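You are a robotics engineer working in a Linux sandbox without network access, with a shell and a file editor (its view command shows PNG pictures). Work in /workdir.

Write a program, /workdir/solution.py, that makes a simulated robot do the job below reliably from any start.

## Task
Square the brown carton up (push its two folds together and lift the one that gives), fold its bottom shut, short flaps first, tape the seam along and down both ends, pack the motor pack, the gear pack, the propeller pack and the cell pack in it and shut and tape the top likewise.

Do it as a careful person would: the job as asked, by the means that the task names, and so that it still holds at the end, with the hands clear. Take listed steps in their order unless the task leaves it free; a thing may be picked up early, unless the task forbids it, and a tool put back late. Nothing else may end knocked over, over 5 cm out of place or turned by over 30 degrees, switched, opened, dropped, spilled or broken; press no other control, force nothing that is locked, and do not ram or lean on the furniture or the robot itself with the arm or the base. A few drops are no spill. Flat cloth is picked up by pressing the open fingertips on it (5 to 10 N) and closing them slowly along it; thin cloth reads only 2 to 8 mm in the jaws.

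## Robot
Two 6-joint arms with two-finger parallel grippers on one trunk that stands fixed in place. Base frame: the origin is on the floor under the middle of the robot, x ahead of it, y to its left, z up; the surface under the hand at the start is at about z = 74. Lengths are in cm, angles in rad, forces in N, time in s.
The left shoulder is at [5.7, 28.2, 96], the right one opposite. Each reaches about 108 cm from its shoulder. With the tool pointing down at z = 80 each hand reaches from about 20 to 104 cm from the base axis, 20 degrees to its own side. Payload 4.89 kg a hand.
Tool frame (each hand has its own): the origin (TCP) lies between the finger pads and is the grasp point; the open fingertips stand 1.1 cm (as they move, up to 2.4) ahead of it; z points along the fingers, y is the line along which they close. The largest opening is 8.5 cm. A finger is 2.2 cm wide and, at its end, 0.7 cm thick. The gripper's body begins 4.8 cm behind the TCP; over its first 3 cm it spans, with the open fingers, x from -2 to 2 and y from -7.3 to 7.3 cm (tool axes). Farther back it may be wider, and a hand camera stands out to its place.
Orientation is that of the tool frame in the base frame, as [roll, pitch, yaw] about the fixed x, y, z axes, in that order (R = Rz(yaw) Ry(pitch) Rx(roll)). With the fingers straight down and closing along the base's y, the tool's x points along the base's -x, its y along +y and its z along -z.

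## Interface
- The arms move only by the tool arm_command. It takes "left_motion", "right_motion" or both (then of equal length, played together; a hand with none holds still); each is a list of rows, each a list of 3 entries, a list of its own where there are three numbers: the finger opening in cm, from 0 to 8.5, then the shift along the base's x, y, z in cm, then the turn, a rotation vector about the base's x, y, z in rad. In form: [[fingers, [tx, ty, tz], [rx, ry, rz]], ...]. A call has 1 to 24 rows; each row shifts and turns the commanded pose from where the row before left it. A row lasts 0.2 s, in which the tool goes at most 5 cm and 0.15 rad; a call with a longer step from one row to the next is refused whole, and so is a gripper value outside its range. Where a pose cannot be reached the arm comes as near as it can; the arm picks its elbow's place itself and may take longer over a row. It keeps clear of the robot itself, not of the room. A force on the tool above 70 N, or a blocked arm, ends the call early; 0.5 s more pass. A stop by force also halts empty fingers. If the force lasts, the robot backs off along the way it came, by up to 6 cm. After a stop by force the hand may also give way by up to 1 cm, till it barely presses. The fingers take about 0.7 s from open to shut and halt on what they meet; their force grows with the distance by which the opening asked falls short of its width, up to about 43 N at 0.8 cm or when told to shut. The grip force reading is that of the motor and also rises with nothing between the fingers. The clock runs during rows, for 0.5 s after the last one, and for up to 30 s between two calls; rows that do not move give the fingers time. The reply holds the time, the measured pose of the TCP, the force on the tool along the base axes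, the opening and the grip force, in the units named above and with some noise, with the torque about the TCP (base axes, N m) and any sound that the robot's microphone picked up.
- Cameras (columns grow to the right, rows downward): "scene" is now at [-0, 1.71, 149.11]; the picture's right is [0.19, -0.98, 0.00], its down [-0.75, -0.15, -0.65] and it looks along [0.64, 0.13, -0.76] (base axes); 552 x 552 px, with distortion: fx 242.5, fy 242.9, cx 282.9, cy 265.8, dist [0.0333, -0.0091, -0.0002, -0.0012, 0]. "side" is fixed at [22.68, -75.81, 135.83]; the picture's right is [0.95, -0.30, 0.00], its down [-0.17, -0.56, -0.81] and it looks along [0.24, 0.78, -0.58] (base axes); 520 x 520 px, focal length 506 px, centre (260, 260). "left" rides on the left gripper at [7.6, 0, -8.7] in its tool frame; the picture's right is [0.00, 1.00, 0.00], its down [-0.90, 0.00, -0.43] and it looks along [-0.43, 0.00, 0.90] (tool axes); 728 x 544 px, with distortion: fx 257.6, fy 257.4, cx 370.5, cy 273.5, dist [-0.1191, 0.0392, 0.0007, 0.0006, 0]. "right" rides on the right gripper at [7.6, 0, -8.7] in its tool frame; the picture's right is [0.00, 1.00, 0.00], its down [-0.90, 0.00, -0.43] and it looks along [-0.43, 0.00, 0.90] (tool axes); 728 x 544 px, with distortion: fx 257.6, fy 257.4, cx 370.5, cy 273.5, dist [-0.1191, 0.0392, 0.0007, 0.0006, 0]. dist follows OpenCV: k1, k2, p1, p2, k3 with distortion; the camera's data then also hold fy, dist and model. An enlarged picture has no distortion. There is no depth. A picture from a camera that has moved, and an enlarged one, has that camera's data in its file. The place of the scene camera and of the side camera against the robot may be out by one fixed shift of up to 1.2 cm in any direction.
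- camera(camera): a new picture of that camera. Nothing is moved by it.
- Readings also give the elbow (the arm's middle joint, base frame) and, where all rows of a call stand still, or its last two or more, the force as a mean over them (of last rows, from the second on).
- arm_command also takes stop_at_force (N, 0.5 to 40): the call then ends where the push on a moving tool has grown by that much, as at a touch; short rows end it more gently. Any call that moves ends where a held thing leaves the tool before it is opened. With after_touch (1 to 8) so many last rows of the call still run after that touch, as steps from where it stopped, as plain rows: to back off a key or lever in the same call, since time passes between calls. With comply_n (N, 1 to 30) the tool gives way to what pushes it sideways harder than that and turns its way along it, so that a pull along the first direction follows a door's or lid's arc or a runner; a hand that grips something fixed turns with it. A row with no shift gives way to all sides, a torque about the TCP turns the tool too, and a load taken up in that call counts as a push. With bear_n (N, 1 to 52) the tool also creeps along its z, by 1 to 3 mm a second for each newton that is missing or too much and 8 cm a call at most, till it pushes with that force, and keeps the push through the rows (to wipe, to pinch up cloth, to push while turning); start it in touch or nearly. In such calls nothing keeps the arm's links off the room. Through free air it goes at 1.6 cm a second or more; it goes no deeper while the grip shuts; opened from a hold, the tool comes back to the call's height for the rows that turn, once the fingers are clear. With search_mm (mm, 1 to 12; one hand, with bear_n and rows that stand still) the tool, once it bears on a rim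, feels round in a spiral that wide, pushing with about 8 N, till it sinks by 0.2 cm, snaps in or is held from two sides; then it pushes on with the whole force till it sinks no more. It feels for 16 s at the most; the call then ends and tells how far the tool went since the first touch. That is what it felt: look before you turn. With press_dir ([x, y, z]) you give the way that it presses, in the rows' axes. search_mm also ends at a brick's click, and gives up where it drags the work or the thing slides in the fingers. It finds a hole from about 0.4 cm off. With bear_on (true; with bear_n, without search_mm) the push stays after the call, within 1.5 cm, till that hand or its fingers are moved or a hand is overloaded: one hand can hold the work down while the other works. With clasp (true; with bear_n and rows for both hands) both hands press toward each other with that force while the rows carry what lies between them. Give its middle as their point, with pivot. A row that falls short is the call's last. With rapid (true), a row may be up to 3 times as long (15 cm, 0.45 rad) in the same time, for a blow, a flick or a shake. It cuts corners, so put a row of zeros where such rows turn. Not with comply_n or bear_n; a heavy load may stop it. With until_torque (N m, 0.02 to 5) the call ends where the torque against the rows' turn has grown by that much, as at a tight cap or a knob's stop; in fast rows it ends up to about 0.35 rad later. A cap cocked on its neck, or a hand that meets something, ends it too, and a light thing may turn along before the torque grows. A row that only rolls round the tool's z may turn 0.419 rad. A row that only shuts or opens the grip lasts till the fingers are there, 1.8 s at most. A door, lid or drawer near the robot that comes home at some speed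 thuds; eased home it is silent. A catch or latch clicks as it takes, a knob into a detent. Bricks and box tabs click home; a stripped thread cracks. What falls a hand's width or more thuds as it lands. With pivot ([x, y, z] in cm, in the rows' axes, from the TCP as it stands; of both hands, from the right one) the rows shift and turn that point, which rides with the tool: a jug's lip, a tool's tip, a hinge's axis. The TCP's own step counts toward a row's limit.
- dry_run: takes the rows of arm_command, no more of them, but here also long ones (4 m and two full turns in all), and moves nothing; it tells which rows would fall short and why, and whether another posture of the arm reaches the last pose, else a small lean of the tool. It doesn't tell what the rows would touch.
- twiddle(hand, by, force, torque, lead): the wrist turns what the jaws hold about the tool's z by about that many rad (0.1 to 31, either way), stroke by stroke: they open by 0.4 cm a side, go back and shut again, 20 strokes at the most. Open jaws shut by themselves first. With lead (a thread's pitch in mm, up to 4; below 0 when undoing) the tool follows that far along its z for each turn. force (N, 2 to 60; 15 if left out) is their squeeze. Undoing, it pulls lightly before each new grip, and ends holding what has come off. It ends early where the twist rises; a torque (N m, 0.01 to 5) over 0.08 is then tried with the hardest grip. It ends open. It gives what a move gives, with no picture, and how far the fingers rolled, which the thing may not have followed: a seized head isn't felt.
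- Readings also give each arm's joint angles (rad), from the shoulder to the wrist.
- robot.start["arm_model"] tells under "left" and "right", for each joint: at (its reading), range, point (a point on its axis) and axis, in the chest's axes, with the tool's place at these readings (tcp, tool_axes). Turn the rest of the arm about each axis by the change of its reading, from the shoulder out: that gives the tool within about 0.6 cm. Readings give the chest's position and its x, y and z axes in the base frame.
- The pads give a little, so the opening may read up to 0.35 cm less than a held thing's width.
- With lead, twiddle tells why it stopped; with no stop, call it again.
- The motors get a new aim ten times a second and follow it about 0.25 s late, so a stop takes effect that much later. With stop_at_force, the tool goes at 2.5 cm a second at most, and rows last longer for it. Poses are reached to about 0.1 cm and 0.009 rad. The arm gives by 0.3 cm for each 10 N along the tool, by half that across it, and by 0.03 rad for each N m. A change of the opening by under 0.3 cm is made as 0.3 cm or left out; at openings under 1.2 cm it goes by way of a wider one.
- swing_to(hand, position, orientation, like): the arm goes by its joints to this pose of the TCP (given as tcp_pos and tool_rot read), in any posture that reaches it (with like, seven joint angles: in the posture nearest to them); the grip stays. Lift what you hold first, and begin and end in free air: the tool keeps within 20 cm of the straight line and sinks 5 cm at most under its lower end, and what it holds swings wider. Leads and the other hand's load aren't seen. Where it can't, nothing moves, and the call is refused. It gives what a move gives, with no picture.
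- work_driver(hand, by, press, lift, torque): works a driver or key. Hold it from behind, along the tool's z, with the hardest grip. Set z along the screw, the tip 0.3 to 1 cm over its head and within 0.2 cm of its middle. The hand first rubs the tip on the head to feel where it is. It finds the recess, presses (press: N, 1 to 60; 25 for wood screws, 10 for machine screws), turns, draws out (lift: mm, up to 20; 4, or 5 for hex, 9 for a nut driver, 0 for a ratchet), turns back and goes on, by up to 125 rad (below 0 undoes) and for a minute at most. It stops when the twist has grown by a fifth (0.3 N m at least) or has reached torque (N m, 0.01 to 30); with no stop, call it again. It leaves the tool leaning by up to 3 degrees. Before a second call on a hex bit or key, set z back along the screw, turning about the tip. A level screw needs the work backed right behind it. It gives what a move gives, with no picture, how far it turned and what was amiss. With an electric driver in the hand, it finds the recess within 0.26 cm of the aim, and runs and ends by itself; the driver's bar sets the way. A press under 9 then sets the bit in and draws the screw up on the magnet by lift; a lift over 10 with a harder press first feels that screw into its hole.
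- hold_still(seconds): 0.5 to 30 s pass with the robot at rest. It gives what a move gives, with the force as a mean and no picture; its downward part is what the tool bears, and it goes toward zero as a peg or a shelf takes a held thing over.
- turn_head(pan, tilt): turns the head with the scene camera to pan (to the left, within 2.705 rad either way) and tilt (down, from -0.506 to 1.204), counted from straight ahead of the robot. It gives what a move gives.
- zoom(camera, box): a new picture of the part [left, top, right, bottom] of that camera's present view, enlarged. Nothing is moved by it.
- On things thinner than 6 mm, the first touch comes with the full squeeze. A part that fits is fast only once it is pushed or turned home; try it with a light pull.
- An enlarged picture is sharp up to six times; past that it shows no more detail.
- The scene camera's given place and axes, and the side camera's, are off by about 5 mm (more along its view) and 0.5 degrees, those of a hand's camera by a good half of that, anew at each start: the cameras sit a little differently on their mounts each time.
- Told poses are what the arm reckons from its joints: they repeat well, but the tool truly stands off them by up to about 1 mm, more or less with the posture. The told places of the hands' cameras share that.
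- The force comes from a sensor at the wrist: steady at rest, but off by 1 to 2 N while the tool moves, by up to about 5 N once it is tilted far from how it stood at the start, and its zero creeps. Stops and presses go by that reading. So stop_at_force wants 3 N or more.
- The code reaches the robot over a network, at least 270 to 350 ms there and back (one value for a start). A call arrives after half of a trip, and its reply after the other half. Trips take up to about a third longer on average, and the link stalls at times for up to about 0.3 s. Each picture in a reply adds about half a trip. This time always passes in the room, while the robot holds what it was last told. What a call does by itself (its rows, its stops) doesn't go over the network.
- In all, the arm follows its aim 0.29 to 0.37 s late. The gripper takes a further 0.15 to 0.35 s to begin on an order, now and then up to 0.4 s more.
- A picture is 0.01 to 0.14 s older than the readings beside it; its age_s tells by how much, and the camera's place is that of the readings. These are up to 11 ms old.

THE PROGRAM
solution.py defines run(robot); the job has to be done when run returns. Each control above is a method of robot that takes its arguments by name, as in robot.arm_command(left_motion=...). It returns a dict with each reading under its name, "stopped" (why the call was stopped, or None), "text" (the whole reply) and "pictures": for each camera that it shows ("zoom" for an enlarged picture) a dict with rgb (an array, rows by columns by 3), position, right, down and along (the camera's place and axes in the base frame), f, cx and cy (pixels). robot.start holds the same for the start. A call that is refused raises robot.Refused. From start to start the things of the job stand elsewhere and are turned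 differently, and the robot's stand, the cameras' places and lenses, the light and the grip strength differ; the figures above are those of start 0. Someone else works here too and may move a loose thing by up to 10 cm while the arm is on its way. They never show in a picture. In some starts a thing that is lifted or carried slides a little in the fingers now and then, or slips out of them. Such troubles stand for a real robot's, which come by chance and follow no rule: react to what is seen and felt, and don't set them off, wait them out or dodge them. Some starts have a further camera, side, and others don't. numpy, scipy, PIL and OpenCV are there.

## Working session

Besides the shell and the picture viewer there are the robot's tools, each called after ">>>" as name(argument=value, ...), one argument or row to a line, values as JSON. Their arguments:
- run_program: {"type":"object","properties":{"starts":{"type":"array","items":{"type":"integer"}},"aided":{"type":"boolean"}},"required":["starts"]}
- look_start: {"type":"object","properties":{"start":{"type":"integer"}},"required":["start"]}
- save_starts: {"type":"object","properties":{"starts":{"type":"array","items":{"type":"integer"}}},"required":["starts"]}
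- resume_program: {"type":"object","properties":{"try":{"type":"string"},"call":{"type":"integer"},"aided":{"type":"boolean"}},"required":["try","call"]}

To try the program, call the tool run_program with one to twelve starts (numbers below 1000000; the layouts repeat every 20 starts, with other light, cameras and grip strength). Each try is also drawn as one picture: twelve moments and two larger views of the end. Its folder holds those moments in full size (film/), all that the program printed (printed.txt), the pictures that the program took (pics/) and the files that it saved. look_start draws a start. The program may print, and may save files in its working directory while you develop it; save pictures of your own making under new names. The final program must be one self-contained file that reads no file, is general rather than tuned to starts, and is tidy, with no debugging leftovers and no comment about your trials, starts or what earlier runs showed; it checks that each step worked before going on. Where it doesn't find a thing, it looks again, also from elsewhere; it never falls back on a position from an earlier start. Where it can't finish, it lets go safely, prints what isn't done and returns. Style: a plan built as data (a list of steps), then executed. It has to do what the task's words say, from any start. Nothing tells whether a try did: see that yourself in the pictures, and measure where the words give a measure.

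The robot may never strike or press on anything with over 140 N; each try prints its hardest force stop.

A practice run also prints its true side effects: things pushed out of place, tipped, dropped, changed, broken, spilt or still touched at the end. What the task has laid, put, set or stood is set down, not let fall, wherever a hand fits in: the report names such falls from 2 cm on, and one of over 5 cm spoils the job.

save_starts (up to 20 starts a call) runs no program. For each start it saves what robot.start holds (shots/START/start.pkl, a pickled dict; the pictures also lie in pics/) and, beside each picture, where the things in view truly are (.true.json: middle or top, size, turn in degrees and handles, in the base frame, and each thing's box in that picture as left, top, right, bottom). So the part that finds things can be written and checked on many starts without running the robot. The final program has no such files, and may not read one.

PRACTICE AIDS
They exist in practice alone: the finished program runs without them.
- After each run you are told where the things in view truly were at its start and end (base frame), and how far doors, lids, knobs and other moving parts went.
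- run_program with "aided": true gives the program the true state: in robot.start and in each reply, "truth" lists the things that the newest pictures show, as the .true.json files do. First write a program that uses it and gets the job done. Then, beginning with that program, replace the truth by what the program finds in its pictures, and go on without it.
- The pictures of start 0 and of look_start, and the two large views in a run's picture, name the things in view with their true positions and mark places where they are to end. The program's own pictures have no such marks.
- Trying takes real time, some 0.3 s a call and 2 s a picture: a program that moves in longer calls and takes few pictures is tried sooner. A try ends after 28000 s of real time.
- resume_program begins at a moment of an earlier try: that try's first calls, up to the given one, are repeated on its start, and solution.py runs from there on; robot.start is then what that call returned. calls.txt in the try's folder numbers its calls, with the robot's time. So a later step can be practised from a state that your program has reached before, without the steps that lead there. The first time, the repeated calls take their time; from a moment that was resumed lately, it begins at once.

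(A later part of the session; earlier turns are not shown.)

View /workdir/pics/m.png

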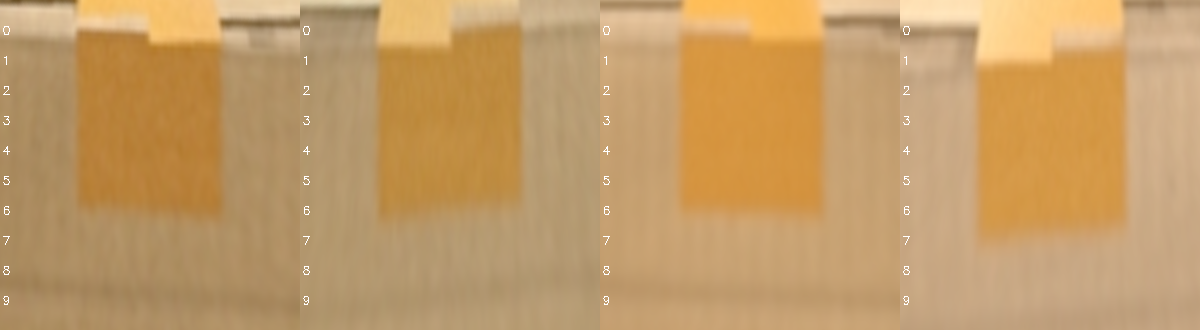

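```bash
cd /workdir && ls && ls backup | tail -5 && wc -l src/* && ls runs | tail -12
```

```text
backup
dev
pics
runs
shots
solution.py
src
start0
src_070
src_073
src_076
src_078
src_084
   447 src/a_core.py
   420 src/b_sight.py
   316 src/c_ways.py
   972 src/d_job.py
    71 src/e_plan.py
  2226 total
079_start106
080_start106
081_start107
082_start106
083_start106
084_start106
085_start120
085_start122
085_start127
085_start131
085_start136
085_start138
```

```bash
cd /workdir && grep -n "class Roller" src/*.py && sed -n "$(grep -n 'class Roller' src/d_job.py | cut -d: -f1),+230p" src/d_job.py
```

```text
src/d_job.py:58:class Roller:
class Roller:
    """Leads the gun by what its roller feels. A station is (x, z, pitch) in the frame of the carton's top.

    The tape sticks where the roller bears on it with some 4 N, and is heard to rip off the roll then.
    """

    def __init__(self, arms, top, grasp):
        self.arms, self.top, self.grasp = arms, top, grasp
        self.at, self.free, self.parted = None, np.zeros(3), False

    def move(self, *stations, step=0.8):
        self.arms.follow({"right": [taping_key(self.top, self.grasp, *at) for at in stations]}, step, 0.07)
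        self.at = vec(*stations[-1])

    def push(self, normal):
        """The force with which a face bears on the roller; its normal is given as (x, z)."""
        return ((self.arms.force("right") - self.free) @ self.top[:3, :3])[::2] @ normal

    def corrected(self, station, normal, force, stiffness):
        """The station, set deeper or less deep by what the push now lacks."""
        return vec(*station) - np.append(normal, 0) * np.clip((force - self.push(normal)) / stiffness, -0.35, 0.35)

    def settle(self, normal, force, stiffness):
        """Goes deeper till the push is there, or till a fair push grows no more because the carton gives way."""
        last = -math.inf
        for _ in range(12):
            push = self.push(normal)
            if push > force - 1 or 3.5 < push < last + 0.2:
                return
            self.move(self.corrected(self.at, normal, force, stiffness))
            last = push
        raise Failure("the roller found nothing firm to bear on")

    def tape_wall(self, end, start, stop, pitch):
        """Begins in the air, off the end wall."""
        normal, self.free = vec(end, 0), self.arms.force("right")
        for force in (6, 7.5, 9):
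            self.arms.sounds.clear()
            self.move((end * (WALL + 0.3), start, pitch))
            self.settle(normal, force, 9)
            for z in np.linspace(start, stop, 4)[1:]:
                self.move(self.corrected((self.at[0], z, pitch), normal, force, 25))
            if "rip" in self.arms.sounds:
                return
            self.move((end * (WALL + 1), stop, pitch), (end * (WALL + 1), start, pitch), step=1.5)
        raise Failure("the tape did not take hold on the carton's end")

    def climb(self):
        """Goes on up the first wall and over its edge; higher if the roller catches there."""
        for z in np.arange(ROLLER_RADIUS + 0.5, 4, 0.5):
            self.move((self.at[0], z, 93), (HALF_LENGTH - 0.5, z, 90))
            if self.push(vec(1, 0)) < 2.5:
                return
        raise Failure("the roller did not get over the carton's edge")

    def tape_top(self, *stations):
        normal = vec(0, 1)
        self.arms.sounds.clear()
        for x, pitch in stations:
            self.settle(normal, 6.5, 25)
            self.move(self.corrected((x, self.at[1], pitch), normal, 9, 45), step=1.0)
        self.parted |= "snap" in self.arms.sounds
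        if "rip" not in self.arms.sounds:
            raise Failure("the tape did not stick to the flaps")

    def cut(self):
        """Steepens the gun till its blade parts the tape, and takes it off the carton."""
        x, z, _ = self.at
        for pitch in (43, 49, 55, 61, 68):
            self.move((x - (pitch - 43) / 25, z, pitch))
            if "snap" in self.arms.sounds:
                self.move((x - 3, z, pitch), (x - 4, 4, 55), step=2.5)
                return
        raise Failure("the tape was not cut")


# ------------------------------------------------------------------ the job

HOME = {"left": (shift(42, 36, 120) @ leaning(180, 15), OPEN), "right": (shift(40, -48, 120) @ leaning(180, 15), OPEN)}
LIKE, FAINTLY_LIKE = 0.28, 0.18    # the least fit of a look that counts as the thing
TIGHT = -0.6    # the least room that will do, since balls overstate the hands
STACK, OVER_FLAPS = 8.2, 19    # how high the packs may be piled, and how high they are brought in
PACK_ENDS = dict(zip(PACKS, (1, -1, 1, -1)))    # they make two piles, one toward each end of the carton
CREEP = {BOTTOM_UP: shift(-1) @ spin("z", 5), UPRIGHT: shift()}    # how the carton yields as short flaps are folded
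USUAL_GRIPS, GRIP_SPREAD = (33, -10, 33, 12), (2.5, 15, 2.5, 15)
USUAL_GUN, GUN_SPREAD = (26, 0, -15), (9, 6, 30)    # the hand's lean; how the gun is drawn back and turned


def viewing_key(point, distance, bearing, lean):
    """The key from which the hand's camera sees a point from so far, beside the fingers."""
    return shift(*point) @ leaning(bearing, lean) @ shift(distance * sin(8) - 7.6, 0, 8.7 - distance * cos(8)), OPEN


def first_keys(leg):
    return {hand: keys[0] for hand, keys in leg.items()}


def lying_flat(name, pose):
    """The nearest pose in which a thing lies on the table, right side up."""
    return place(*spot_of(pose)) @ shift(z=-FALLEN_LOOKS[name].points[:, 2].min())


def lies_flat(name, pose):
    return apart(pose, lying_flat(name, pose), 10) < 0.1


class Job:
    """Things are where they were last seen or put, but those that are held or may have moved are unsure."""

    def __init__(self, robot):
        self.robot, self.arms = robot, Arms(robot)
        self.things, self.unsure, self.homes, self.places, self.carton = {}, set(), {}, {}, None
        self.held, self.grasp, self.picked_at = None, None, None
        self.missed = []    # the grasps that have failed since the last one that held
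        self.stand = None    # where the carton belongs for the work in hand
        self.fallen_in = []    # packs that were found lying in the carton, once for each time
        self.spread = 0.0    # how far the long flaps have been bent outward
        self.mounts = {hand: (np.zeros(3), 0.0) for hand in HANDS}
        self.unloaded = None    # while the left hand holds the flaps down, what it read when it was free

    # ---- what is in the way

    def fixtures(self, *but):
        return [body for name in BODIES if name in self.things and name not in (*but, *self.unsure)
                for body in BODIES[name](self.things[name])]

    def obstacles(self, *but):
        return self.fixtures(*but) + ([self.carton.body()] if self.carton else [])

    def surroundings(self, name):
        if name not in PACKS:
            return self.obstacles(name)
        middle, others = self.things[name][:3, 3], PACKS.keys() & self.things.keys() - {name, *self.unsure}
        return (self.fixtures("tray") + [pack_body(other, self.things[other]) for other in others]
                + container(self.things["tray"], 19, 25, 1.4, middle)
                + container(self.carton.pose, 21.7, 15.7, 15, middle))

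    def table_room(self, points):
        return -distance_to([block(self.things["table"], *TABLE_SIZE, 100)], points).max()

    def above(self, key, height):
        """The key raised by so much, or as far as is needed to be above a carton that is close by."""
        if self.carton and distance_to([self.carton.body()], key[0][:3, 3]) < 5:
            height = max(height, TABLE + self.carton.height + self.carton.over + 5 - key[0][2, 3])
        return raised(key, height)

    def travel(self, goals, *pace):
        self.arms.travel(goals, self.obstacles(), *pace)

    # ---- seeing

    def views(self, *cameras):
        arms = self.arms
        balls, views = {}, []
        for hand in HANDS:
            centres, radii = balls_of(hand, joints_for(hand, arms.pose(hand)[None]),
                                      vec(arms.width(hand)), arms.loads[hand])
            balls[hand] = np.column_stack([centres[0], radii])
        for camera in cameras:
            in_the_way = np.vstack([balls[hand][:WRIST_BALLS if hand == camera else None] for hand in HANDS])
            hulls = gripper_hulls(arms.pose(camera), arms.width(camera)) if camera in HANDS else ()
            views.append(View(self.robot.camera(camera=camera)["pictures"][camera], in_the_way, hulls))
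            if camera in HANDS:
                views[-1].position -= arms.pose(camera)[:3, :3] @ self.mounts[camera][0]
        return views

    def calibrate(self, hand, picture):
        """The fingertips in a hand's picture show how far its camera is from where it is told to be."""
        pose = self.arms.pose(hand)
        seen, fit = fingertips_look(self.arms.width(hand)).find([View(picture)], pose, 1.0, 0, 0.16, rise=1.2)
        if fit > max(LIKE, self.mounts[hand][1]):
            self.mounts[hand] = carried(np.linalg.inv(pose), seen[:3, 3]), fit

    def go_and_view(self, hands, point, distance, bearings, lean, leeway=(45, 10)):
        """Views of a point from these hands, each from about its bearing; none if there is no room for that."""
        def keys(farther, *settings):
            return {hand: viewing_key(point, distance + max(0, farther), *attitude)
                    for hand, *attitude in zip(hands, settings[::2], settings[1::2])}

        def room_of(*settings):
            leg = {hand: [key] for hand, key in keys(*settings).items()}
            return room_along([leg], self.arms.keys, self.obstacles())

        def room_and_sight(*settings):
            cameras = [carried(pose, HAND_BALLS[0, :3]) for pose, _ in keys(*settings).values()]
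            return np.append(room_of(*settings),
                             distance_to(screens, np.linspace(point, cameras, 10)[2:]).clip(-1).min())

        top = self.carton.height + self.carton.over
        screens = self.fixtures("tray", GUN) + container(self.carton.pose, 21.7, 15.7, top, point)
        settings, _ = search(room_and_sight, [0] + [value for bearing in bearings for value in (bearing, lean)],
                             [6, *leeway * len(hands)], 5, 30)
        if room_of(*settings).min() < TIGHT:
            return []
        self.travel(keys(*settings))
        return self.views(*hands)

    def survey(self):
        arms = self.arms
        for hand in HANDS:
            self.calibrate(hand, self.robot.start["pictures"][hand])
        arms.follow({hand: [raised(key, max(0, 114 - key[0][2, 3]))] for hand, key in arms.keys.items()}, 4.9)
        arms.travel(HOME, [block(place(130, 0, 0), 180, 300, 28)])
        wanted = {"flat": (flat_carton_look(), place(60, -20, 90), 42, 100, 1.5),
                  "tray": (tray_look(), place(60, 15, 0), 35, 90, 2),
                  "leaflet": (leaflet_look(), place(75, -10, 0), 40, 70, 2.5),
                  "table": (table_look(), place(75, -15, 0), 39, 60, 3),
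                  GUN: (LOOKS[GUN], place(65, -55, 0), 45, 100, 1.5)}
        for pan in (-0.2, -0.6, 0.2):
            self.robot.turn_head(pan=pan, tilt=0.9)
            views = self.views("scene", *HANDS)
            for name, (look, *search_range) in list(wanted.items()):
                pose, fit = look.find(views[:1], *search_range)
                if fit > LIKE:
                    closer, fit = look.find(views[1:], pose, 3, 5, 0.6)
                    self.things[name] = closer if fit > LIKE else pose
                    del wanted[name]
            if not wanted:
                self.carton = Carton(self.things.pop("flat"))
                return
        raise Failure("not found: " + ", ".join(wanted))

    def see_carton(self, free=HANDS, in_doubt=False):
        """Looks from where the hands are; unless that clearly shows the expected, the free ones look from above."""
        carton, views = self.carton, self.views(*HANDS)
        pose, fit = carton.find(views, 6, 15, 1.0, 0.15)
        if in_doubt or fit < LIKE or apart(pose, carton.pose, 10) > 1.8:
            middle = carton.pose[:3, 3] + Z * (carton.height + carton.over)
            bearings = [yaw_of(carton.pose) + bearing for bearing in ((0, 180) if free == HANDS else (-105,))]
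            views += self.go_and_view(free, middle, 36, bearings, 25)
            pose, fit = carton.find(views, 5, 12, 1.0, 0.3)
```

```bash
cd /workdir && cp -r src backup/src_085 && sed -n 1,57p src/d_job.py && sed -n 289,640p src/d_job.py
```

```text
# ------------------------------------------------------------------ the carton's states

SPRUNG_BACK = {AJAR: [(0, 0, 0), (0, -6, -6), (0, -6, 6), (0, 6, -6), (28, 0, 0), (55, 0, 0), (84, 0, 0), (55, 27, 0),
                      (84, 27, 0)],
               1 + AJAR: [(90, 52, 0), (90, 52, 27), (90, 52, 52), (90, 88, 88)]}


class Carton:
    """Where the carton is, how often it has been rolled by a quarter, and how many pairs of flaps are folded."""

    def __init__(self, pose, turns=None, folds=0):
        self.pose, self.turns, self.folds = pose, turns, folds
        self.stages = min(folds, 2), max(folds - 2, 0)
        bottom, top = (UPRIGHT if stage == 2 else BOTTOM_UP for stage in self.stages)
        self.front, self.back, self.height, self.over = {
            None: (12.1, 12.1, 0, 1.3), 0: (bottom, top, LYING, LYING), 1: (LYING, LYING, top, bottom),
            2: (top, bottom, LYING, LYING), 3: (LYING, LYING, bottom, top)}[turns]
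        self.length = 36.2 if turns is None else 21.7

    def at(self, pose, quarters=0):
        return Carton(pose, self.turns + quarters if quarters else self.turns, self.folds)

    def folded(self, folds):
        return Carton(self.pose, self.turns, folds)

    def body(self):
        frame = self.pose @ shift(y=(self.front - self.back) / 2)
        return block(frame, self.length, self.front + self.back, self.height + self.over)

    def outline(self):
        """Points on its outline, in the frame that lies in the middle of its walls."""
        return np.array([(x * self.length / 2, y, z) for x in (-1, 0, 1) for y in (self.front, 0, -self.back)
                         for z in (self.over, -self.height)])

    def looks(self):
        """The ways in which it may look. Its corners never stay quite square, least of all just after squaring."""
        if self.turns is None:
            return [flat_carton_look()]
        looks = []
        for angle in (72, 79, 86) if self.turns == 0 else (87.5 if self.folds else 89.5,):
            skew = np.eye(4)
            skew[0, 2], skew[2, 2] = -cos(angle), sin(angle)
            frame = shift(z=self.height * sin(angle)) @ spin("x", 90 * self.turns) @ skew
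            looks += [carton_look(self.stages, bends).placed(frame) for bends in SPRUNG_BACK.get(self.folds % 2, [()])]
        return looks

    def find(self, views, reach, swing, step, share):
        """Flaps that are ajar are only guessed at, so less is asked of the fit then."""
        pose, fit = max((look.find(views, self.pose, reach, swing, step, share=share) for look in self.looks()),
                        key=lambda found: found[1])
        return pose, fit + 0.08 * (self.folds % 1 == AJAR)


# ------------------------------------------------------------------ the tape gun at work

            if free == HANDS or self.held in PACKS:
                elsewhere, better = carton.find(views, 15, 45, 1.2, 0.3)
                pose, fit = (elsewhere, better) if better > fit + 0.03 else (pose, fit)
            if fit < 0.45 * LIKE:
                raise Failure("the carton is not to be seen as it should be")
        self.carton = carton.at(pose)
        return apart(pose, carton.pose, 10)

    def see_carton_in_place(self, free=HANDS):
        change = self.see_carton(free)
        if apart(self.carton.pose, self.stand, 10) > 5:
            raise Failure("the carton has left its place")
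        return change

    def clear_way_for(self, name):
        """Sends the hand home that is not needed for this thing, unless it holds the flaps down."""
        if self.unloaded is None:
            self.travel({hand: HOME[hand] for hand in HANDS if hand != hand_for(name)})

    def search_for(self, name):
        """Looks from high above its last place, then round the carton, and at what it finds from two sides."""
        hand, look, last = [hand_for(name)], FALLEN_LOOKS[name], self.things[name][:3, 3]
        rests, unlike = (GUN_RESTS, self.fixtures(GUN)) if name == GUN else (PACK_RESTS, self.fixtures("tray"))
        self.unsure.add(name)
        self.clear_way_for(name)
        round_carton = [(point, 26) for point in carried(self.carton.pose, ring((0, 0, 0), 20, 4))]
        for point, reach in [(last, 14), (last, 32), *round_carton]:
            views = self.go_and_view(hand, vec(*point[:2], TABLE + 2), 45, [180], 0, (45, 22))
            pose, fit = look.find_fallen(views, point, reach, rests, unlike)
            if fit < 0.5 * FAINTLY_LIKE:
                continue
            middle = carried(pose, look.points.mean(0))
            views = [view for bearing in (120, 240)
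                     for view in self.go_and_view(hand, middle, 30, [bearing], 15, (30, 20))]
            pose, fit = look.find_fallen(views, middle, 4, rests, unlike)
            if fit > FAINTLY_LIKE:
                flat, fit = LOOKS[name].find(views, lying_flat(name, pose), 1.5, 5, 0.4, 0.8 * (name in PACKS))
                self.things[name] = flat if fit > LIKE and apart(pose, flat, 12) < 2.6 else pose
                self.unsure.remove(name)
                return
        raise Failure(f"the {name} is not to be seen")

    def see_thing(self, name):
        """Looks from where the hand is, and searches unless that shows the expected. Tells how far it has moved."""
        known = self.things[name]
        from_above = name == GUN and lies_flat(name, known)
        look, like = (LOOKS[name], LIKE) if from_above else (FALLEN_LOOKS[name], FAINTLY_LIKE)
        pose, fit = look.find(self.views(hand_for(name)), known, 3, 10, 0.5, share=0.4)
        if name in self.unsure or fit < like or apart(pose, known, 5) > 2.8:
            self.search_for(name)
        else:
            self.things[name] = pose
        return np.linalg.norm(carried(self.things[name] - known, look.points.mean(0)))

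    def approach(self, legs_for, see):
        """Goes to where the legs begin, and again till a look from there shows nothing new."""
        change = math.inf
        for _ in range(5):
            legs = legs_for()
            self.travel(first_keys(next(iter(legs.values()))))
            if change < 2:
                return legs
            change = see()
        raise Failure("what the hands went for is not where they looked for it")

    # ---- taking, setting down and sliding things

    def grasps_with_room(self, name, pose, grasps):
        """Pairs of room and grasp, for a thing in this pose."""
        def room_of(grasp):
            key = pose @ grasp, openings(name, grasp)[0]
            way = [key, backed(key, 5), self.above(backed(key, 5), 5)]
            return room_along([{hand_for(name): way}], self.arms.keys, bodies)

        bodies = self.surroundings(name) + (gun_bodies(pose)[:2] if name == GUN else [])
        return [(room_of(grasp), grasp) for grasp in grasps]

    def best_grasp(self, name, grasps, trouble=lambda grasp: 0):
        """The one with the most room and the least trouble, and its room. Having failed counts as trouble."""
        def worth(room, grasp):
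            misses = sum(np.allclose(grasp, other) for other in self.missed)
            return merit(room) - trouble(grasp) - 1.5 * misses - 100 * (room.min() < TIGHT)

        room, grasp = max(self.grasps_with_room(name, self.things[name], grasps), key=lambda entry: worth(*entry))
        return grasp, room.min()

    def take(self, name, choose):
        """Grips a thing. Choose gives a grasp, and the room that it leaves, for where the thing lies now."""
        arms, hand = self.arms, hand_for(name)

        def legs_for():
            self.grasp, room = choose()
            if room < TIGHT:
                raise Failure(f"there is no room to take the {name} where it lies")
            key = self.things[name] @ self.grasp, openings(name, self.grasp)[0]
            return {"above": {hand: [self.above(backed((key[0], OPEN), 5), 5)]},
                    "near": {hand: [backed(key, 5)]}, "down": {hand: [key]}}

        legs = self.approach(legs_for, lambda: self.see_thing(name))
        self.homes.setdefault(name, self.things[name])
        self.unsure.add(name)
        self.missed.append(self.grasp)
        arms.follow_gently(legs["near"], 0.5, 8)
        touched = arms.follow(legs["down"], 0.5, stop_at_force=8)
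        if touched and apart(arms.pose(hand), legs["down"][hand][0][0], 0) > 0.6:
            raise Failure(f"the fingers met something on their way to the {name}")
        arms.grip(hand, openings(name, self.grasp)[1])
        if abs(arms.width(hand) - spans(name, self.grasp)[1]) > 0.6 or arms.width(hand) < arms.keys[hand][1] + 0.15:
            raise Failure(f"the fingers did not close on the {name}")
        self.missed.clear()
        self.held, self.picked_at, arms.loads[hand] = name, arms.keys[hand], load_of(name, self.grasp)

    def set_down(self, key, slack=3.0):
        """Lowers what is held till it bears on something, at most so far above the key, lets go of it and leaves."""
        arms, name, hand = self.arms, self.held, hand_for(self.held)
        if not arms.follow({hand: [raised(key, -2.5)]}, 0.45, stop_at_force=8 if name == GUN else 4):
            raise Failure(f"there is nothing to set the {name} on")
        if arms.pose(hand)[2, 3] > key[0][2, 3] + slack:
            raise Failure(f"something is in the {name}'s way")
        self.things[name], self.held = arms.pose(hand) @ np.linalg.inv(self.grasp), None
        self.unsure.remove(name)
        arms.release(hand, openings(name, self.grasp)[0])
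        near = backed(arms.keys[hand], 5)
        arms.follow({hand: [near, self.above(near, 5)]}, 3)

    def empty_hands(self):
        """Takes what is held back to where it came from."""
        if self.held and self.picked_at is None:
            self.lay_gun_down()
        elif self.held:
            self.travel({hand_for(self.held): raised(self.picked_at, 20)}, 3, 0.1)
            self.set_down(self.picked_at, 20)

    def drag(self, hand, outline, bodies, room_at, usual, spread):
        """Presses the shut fingers on what has this outline, and draws it to where it has room.

        Gives the shift, which is about the usual one, or None if there is no room for any.
        """
        arms, top = self.arms, vec(*outline.mean(0)[:2], outline[:, 2].max())

        def keys(x, y, bearing, lean):
            return [touching(shift(*top), at, leaning(bearing, lean), 0) for at in ((0, 0, 2), (0, 0, 0), (x, y, 0))]

        def room_of(x, y, *attitude):
            way, passing = keys(x, y, *attitude), np.array([outline + vec(x, y, 0) * share for share in (0.4, 0.7, 1)])
            rooms = room_at(shift(x, y)), 3 * distance_to(bodies, passing).min() + 1, self.table_room(passing[-1])
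            return np.append(room_along([{hand: [self.above(way[0], 6), *way]}], arms.keys, bodies), rooms)

        (x, y, *attitude), room = search(room_of, (*usual, 180, 5), (spread, spread, 60, 16))
        if room < TIGHT:
            return None
        near, *_ = keys(x, y, *attitude)
        self.travel({hand: self.above(near, 6)})
        arms.follow({hand: [near]})
        unloaded = arms.force(hand)
        if not arms.follow({hand: [raised(near, TABLE - top[2] - 2)]}, 0.3, stop_at_force=3):
            raise Failure(f"the {hand} hand found nothing to press on")
        arms.press(hand, 10, unloaded)
        arms.follow({hand: [(shift(x, y) @ arms.keys[hand][0], 0.0)]}, 0.8)
        arms.follow({hand: [raised(arms.keys[hand], 1), self.above(arms.keys[hand], 8)]})
        return shift(x, y)

    def slide_free(self, name, grasps):
        """Draws a thing to where one of the grasps has room. Tells whether that could be done."""
        def room_at(by):
            return max(room.min() for room, _ in self.grasps_with_room(name, by @ pose, grasps))

        pose = self.things[name]
        by = self.drag(hand_for(name), carried(pose, FALLEN_LOOKS[name].points[::3]), self.surroundings(name),
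                       room_at, (0, 0), 11 if name == GUN else 4)
        if by is not None:
            self.things[name] = by @ pose
            self.search_for(name)
        return by is not None

    def slide_tray(self, goal):
        for _ in range(3):
            tray = self.things["tray"]
            by, _ = difference(tray, goal)
            if np.linalg.norm(by) < 2.5:
                return
            rim = carried(tray, np.array(corners_of(19, 25, 1.4)))
            self.drag("left", rim, self.obstacles("tray"), lambda by: 5, by[:2], 0.1)
            pose, fit = LOOKS["tray"].find(self.go_and_view(["left"], goal[:3, 3], 45, [180], 0), goal, 22, 40, 2)
            if fit < LIKE:
                raise Failure("the tray is not to be seen")
            self.things["tray"] = pose
        raise Failure("the tray does not slide to its place")

    def slide_tray_aside(self):
        if "tray" in self.places:
            self.homes.setdefault("tray", self.things["tray"])
            self.slide_tray(self.places["tray"])

    def slide_tray_back(self):
        """The carton, which stands there, is slid away first."""
        if "tray" in self.places:
            self.see_carton()
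            outline = carried(self.carton.pose @ shift(z=self.carton.height), self.carton.outline())
            home = [block(self.homes["tray"], 19, 25, 20)]
            if distance_to(home, outline).min() < 2:
                usual = difference(self.carton.pose, self.places["turning"])[0][:2]
                by = self.drag("right", outline, self.fixtures(),
                               lambda by: distance_to(home, carried(by, outline)).min() - 3, usual, 12)
                if by is None:
                    raise Failure("there is no other place for the carton")
                self.carton = self.carton.at(by @ self.carton.pose)
                self.see_carton(in_doubt=True)
            self.slide_tray(self.homes["tray"])

    # ---- choosing places

    def standing_room(self, carton):
        """The carton's room among the other things, and on the table."""
        points = carried(carton.pose @ shift(z=carton.height), carton.outline())
        return vec(distance_to(self.fixtures(), points).min() - 1, self.table_room(points) + 1)

    def standing_up_room(self, gun, grasp, carton, keys, draw, turn):
        way = standing_keys(gun, grasp, draw, turn)
        return room_along([{"right": [raised(way[0], 8), *way[::2]]}], keys, self.fixtures(GUN) + [carton.body()],
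                          {"right": load_of(GUN, grasp)})

    def working_room(self, height, x, y, yaw, gun_lean):
        pose, grasp = place(x, y, yaw), gun_grasp(gun_lean)
        crept = pose @ CREEP[height]
        bodies, holding = self.fixtures(GUN), {"right": load_of(GUN, grasp)}
        legs = [*short_flap_legs(pose, height).values(), *long_flap_legs(crept, height).values()]
        if height == UPRIGHT:    # packing needs reach, and some to spare
            legs.insert(0, {"left": [packing_key(shift(1.5, -2.5) @ pose, -1, OVER_FLAPS)]})
        return np.concatenate([self.standing_room(Carton(pose, 1)) - 2, room_along(legs, HOME, bodies),
                               room_along(taping_outline(top_of(crept, height), grasp), HOME, bodies, holding)])

    def carrying_room(self, start, end, grips):
        bodies = carry_bodies(start, end)
        points = np.vstack([carried(body, start.outline()) for body in bodies])
        return np.append(room_along(carry_legs(bodies, grips).values(), HOME, self.fixtures()),
                         distance_to(self.fixtures(), points).min() - 1)

    def turning_room(self, x, y, yaw, *grips):
        stances = [Carton(place(x, y, yaw), turns, 2) for turns in (1, 2, 3)]
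        return np.concatenate([*map(self.standing_room, stances), self.carrying_room(*stances[:2], grips[:4]),
                               self.carrying_room(*stances[1:], grips[4:])])

    def squaring_room(self, pose, lean, *grips):
        squared = Carton(pose, 0)
        return np.concatenate([room_along(squaring_legs(pose, lean).values(), HOME, self.fixtures()),
                               self.carrying_room(squared, squared.at(self.places["turning"], 1), grips)])

    def room_at_best_places(self):
        """The gun needs no room where it lies if it has to be fetched from there anyway."""
        def gun_room(carton, lean, *standing):
            return self.standing_up_room(self.things[GUN], gun_grasp(lean), carton, HOME, *standing)

        def room_of(x, y, yaw, lean, *standing):
            room = self.working_room(height, x, y, yaw, lean)
            return np.append(room, gun_room(Carton(place(x, y, yaw), 1, 2), lean, *standing)) if in_reach else room

        in_reach = search(lambda *settings: gun_room(self.carton, *settings), USUAL_GUN, GUN_SPREAD, 5, 24)[1] > 0
        rooms = []
        for name, height, yaw in (("bottom", BOTTOM_UP, 52), ("top", UPRIGHT, 57)):
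            settings, room = search(room_of, (49, -19, yaw, *USUAL_GUN), (8, 11, 15, *GUN_SPREAD), 10)
            self.places[name] = place(*settings[:3])
            rooms.append(room)
        settings, room = search(self.turning_room, (*settings[:2], 92, *USUAL_GRIPS * 2),
                                (9, 9, 15, *GRIP_SPREAD * 2), 12, 60)
        self.places["turning"] = place(*settings[:3])
        return min(room, *rooms)

    def choose_places(self):
        """If the tray is in the way, it gets a place farther from the table's edge for the time being."""
        tray, room = self.things["tray"], self.room_at_best_places()
        if room < -1.5:
            self.things["tray"] = self.places["tray"] = shift(*20 * self.things["table"][:3, 0]) @ tray
            room, self.things["tray"] = self.room_at_best_places(), tray
        if room < -1.5:
            raise Failure("there is no room to work on the carton")

    # ---- squaring and turning

    def squeeze(self, free):
        """With what force the hands push the carton's ends together, given what they read when free."""
        return min(END[hand] * (self.arms.force(hand) - free[hand]) @ self.carton.pose[:3, 0] for hand in HANDS)

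    def room_to_square(self, pose):
        (lean, *_), room = search(lambda *settings: self.squaring_room(pose, *settings),
                                  (15, *USUAL_GRIPS), (5, *GRIP_SPREAD), 5, 24)
        return lean, room

    def make_room(self):
        """Slides the flat carton to a better place if the hands could not square it up and lift it where it lies."""
        def room_at(x, y, yaw, *settings):
            flat = self.carton.at(place(x, y, yaw))
            return np.append(self.squaring_room(flat.pose, *settings), self.standing_room(flat))

        def sliding_room(*attitudes):
            return room_along(sliding_legs(self.carton.pose, goal, attitudes).values(), HOME, self.fixtures())

        def legs_for():
            attitudes, _ = search(sliding_room, (125, 25, 215, 25), (25, 10) * 2, 4, 20)
            return sliding_legs(self.carton.pose, goal, attitudes)

        arms = self.arms
        _, room = self.room_to_square(self.carton.pose)
        if room > 1:
            return
        settings, better = search(room_at, (*spot_of(self.places["turning"]), 15, *USUAL_GRIPS),
                                  (4, 5, 10, 5, *GRIP_SPREAD))
        if better < room + 0.5:
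            return
        goal = place(*settings[:3])
        legs = self.approach(legs_for, self.see_carton)
        arms.follow(legs["near"])
        unloaded = {hand: arms.force(hand) for hand in HANDS}
        arms.follow(legs["down"], 0.6)
        for hand in HANDS:
            arms.press(hand, 6, unloaded[hand])
        deeper = {hand: arms.keys[hand][0][2, 3] - legs["slide"][hand][0][0][2, 3] for hand in HANDS}
        arms.follow({hand: [raised(key, deeper[hand]) for key in legs["slide"][hand]] for hand in HANDS}, 1.2)
        self.carton = self.carton.at(goal)
        arms.follow(legs["leave"])

    def square_up(self):
        def legs_for():
            lean, room = self.room_to_square(self.carton.pose)
            if room < -1.5:
                raise Failure("there is no room where it lies")
            return squaring_legs(self.carton.pose, lean)

        arms, legs = self.arms, self.approach(legs_for, self.see_carton)
        arms.follow(legs["above"])
        arms.follow(legs["down"], 2.5)
        free = {hand: arms.force(hand) for hand in HANDS}
        arms.follow(legs["squeeze"], 0.5)
        if self.squeeze(free) < 12:
            raise Failure("the hands found no folds between them")
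        arms.follow(legs["lift"], 0.6)
        if self.squeeze(free) > 10:
            arms.follow({hand: legs["lift"][hand][::-1] + legs["down"][hand] for hand in HANDS}, 0.8)
            raise Failure("the fold did not give")
        for name, step in (("raise", 1.3), ("make room", 4), ("overbend", 1.5), ("ease", 1.2)):
            arms.follow(legs[name], step)
        self.carton = Carton(self.carton.pose, 0)

    def carry(self, where, quarters):
        arms, pose = self.arms, self.places[where]

        def legs_for():
            start, end = self.carton, self.carton.at(pose, quarters)
            grips, _ = search(lambda *grips: self.carrying_room(start, end, grips), USUAL_GRIPS, GRIP_SPREAD, 5, 24)
            return carry_legs(carry_bodies(start, end), grips)

        legs = self.approach(legs_for, self.see_carton)
```

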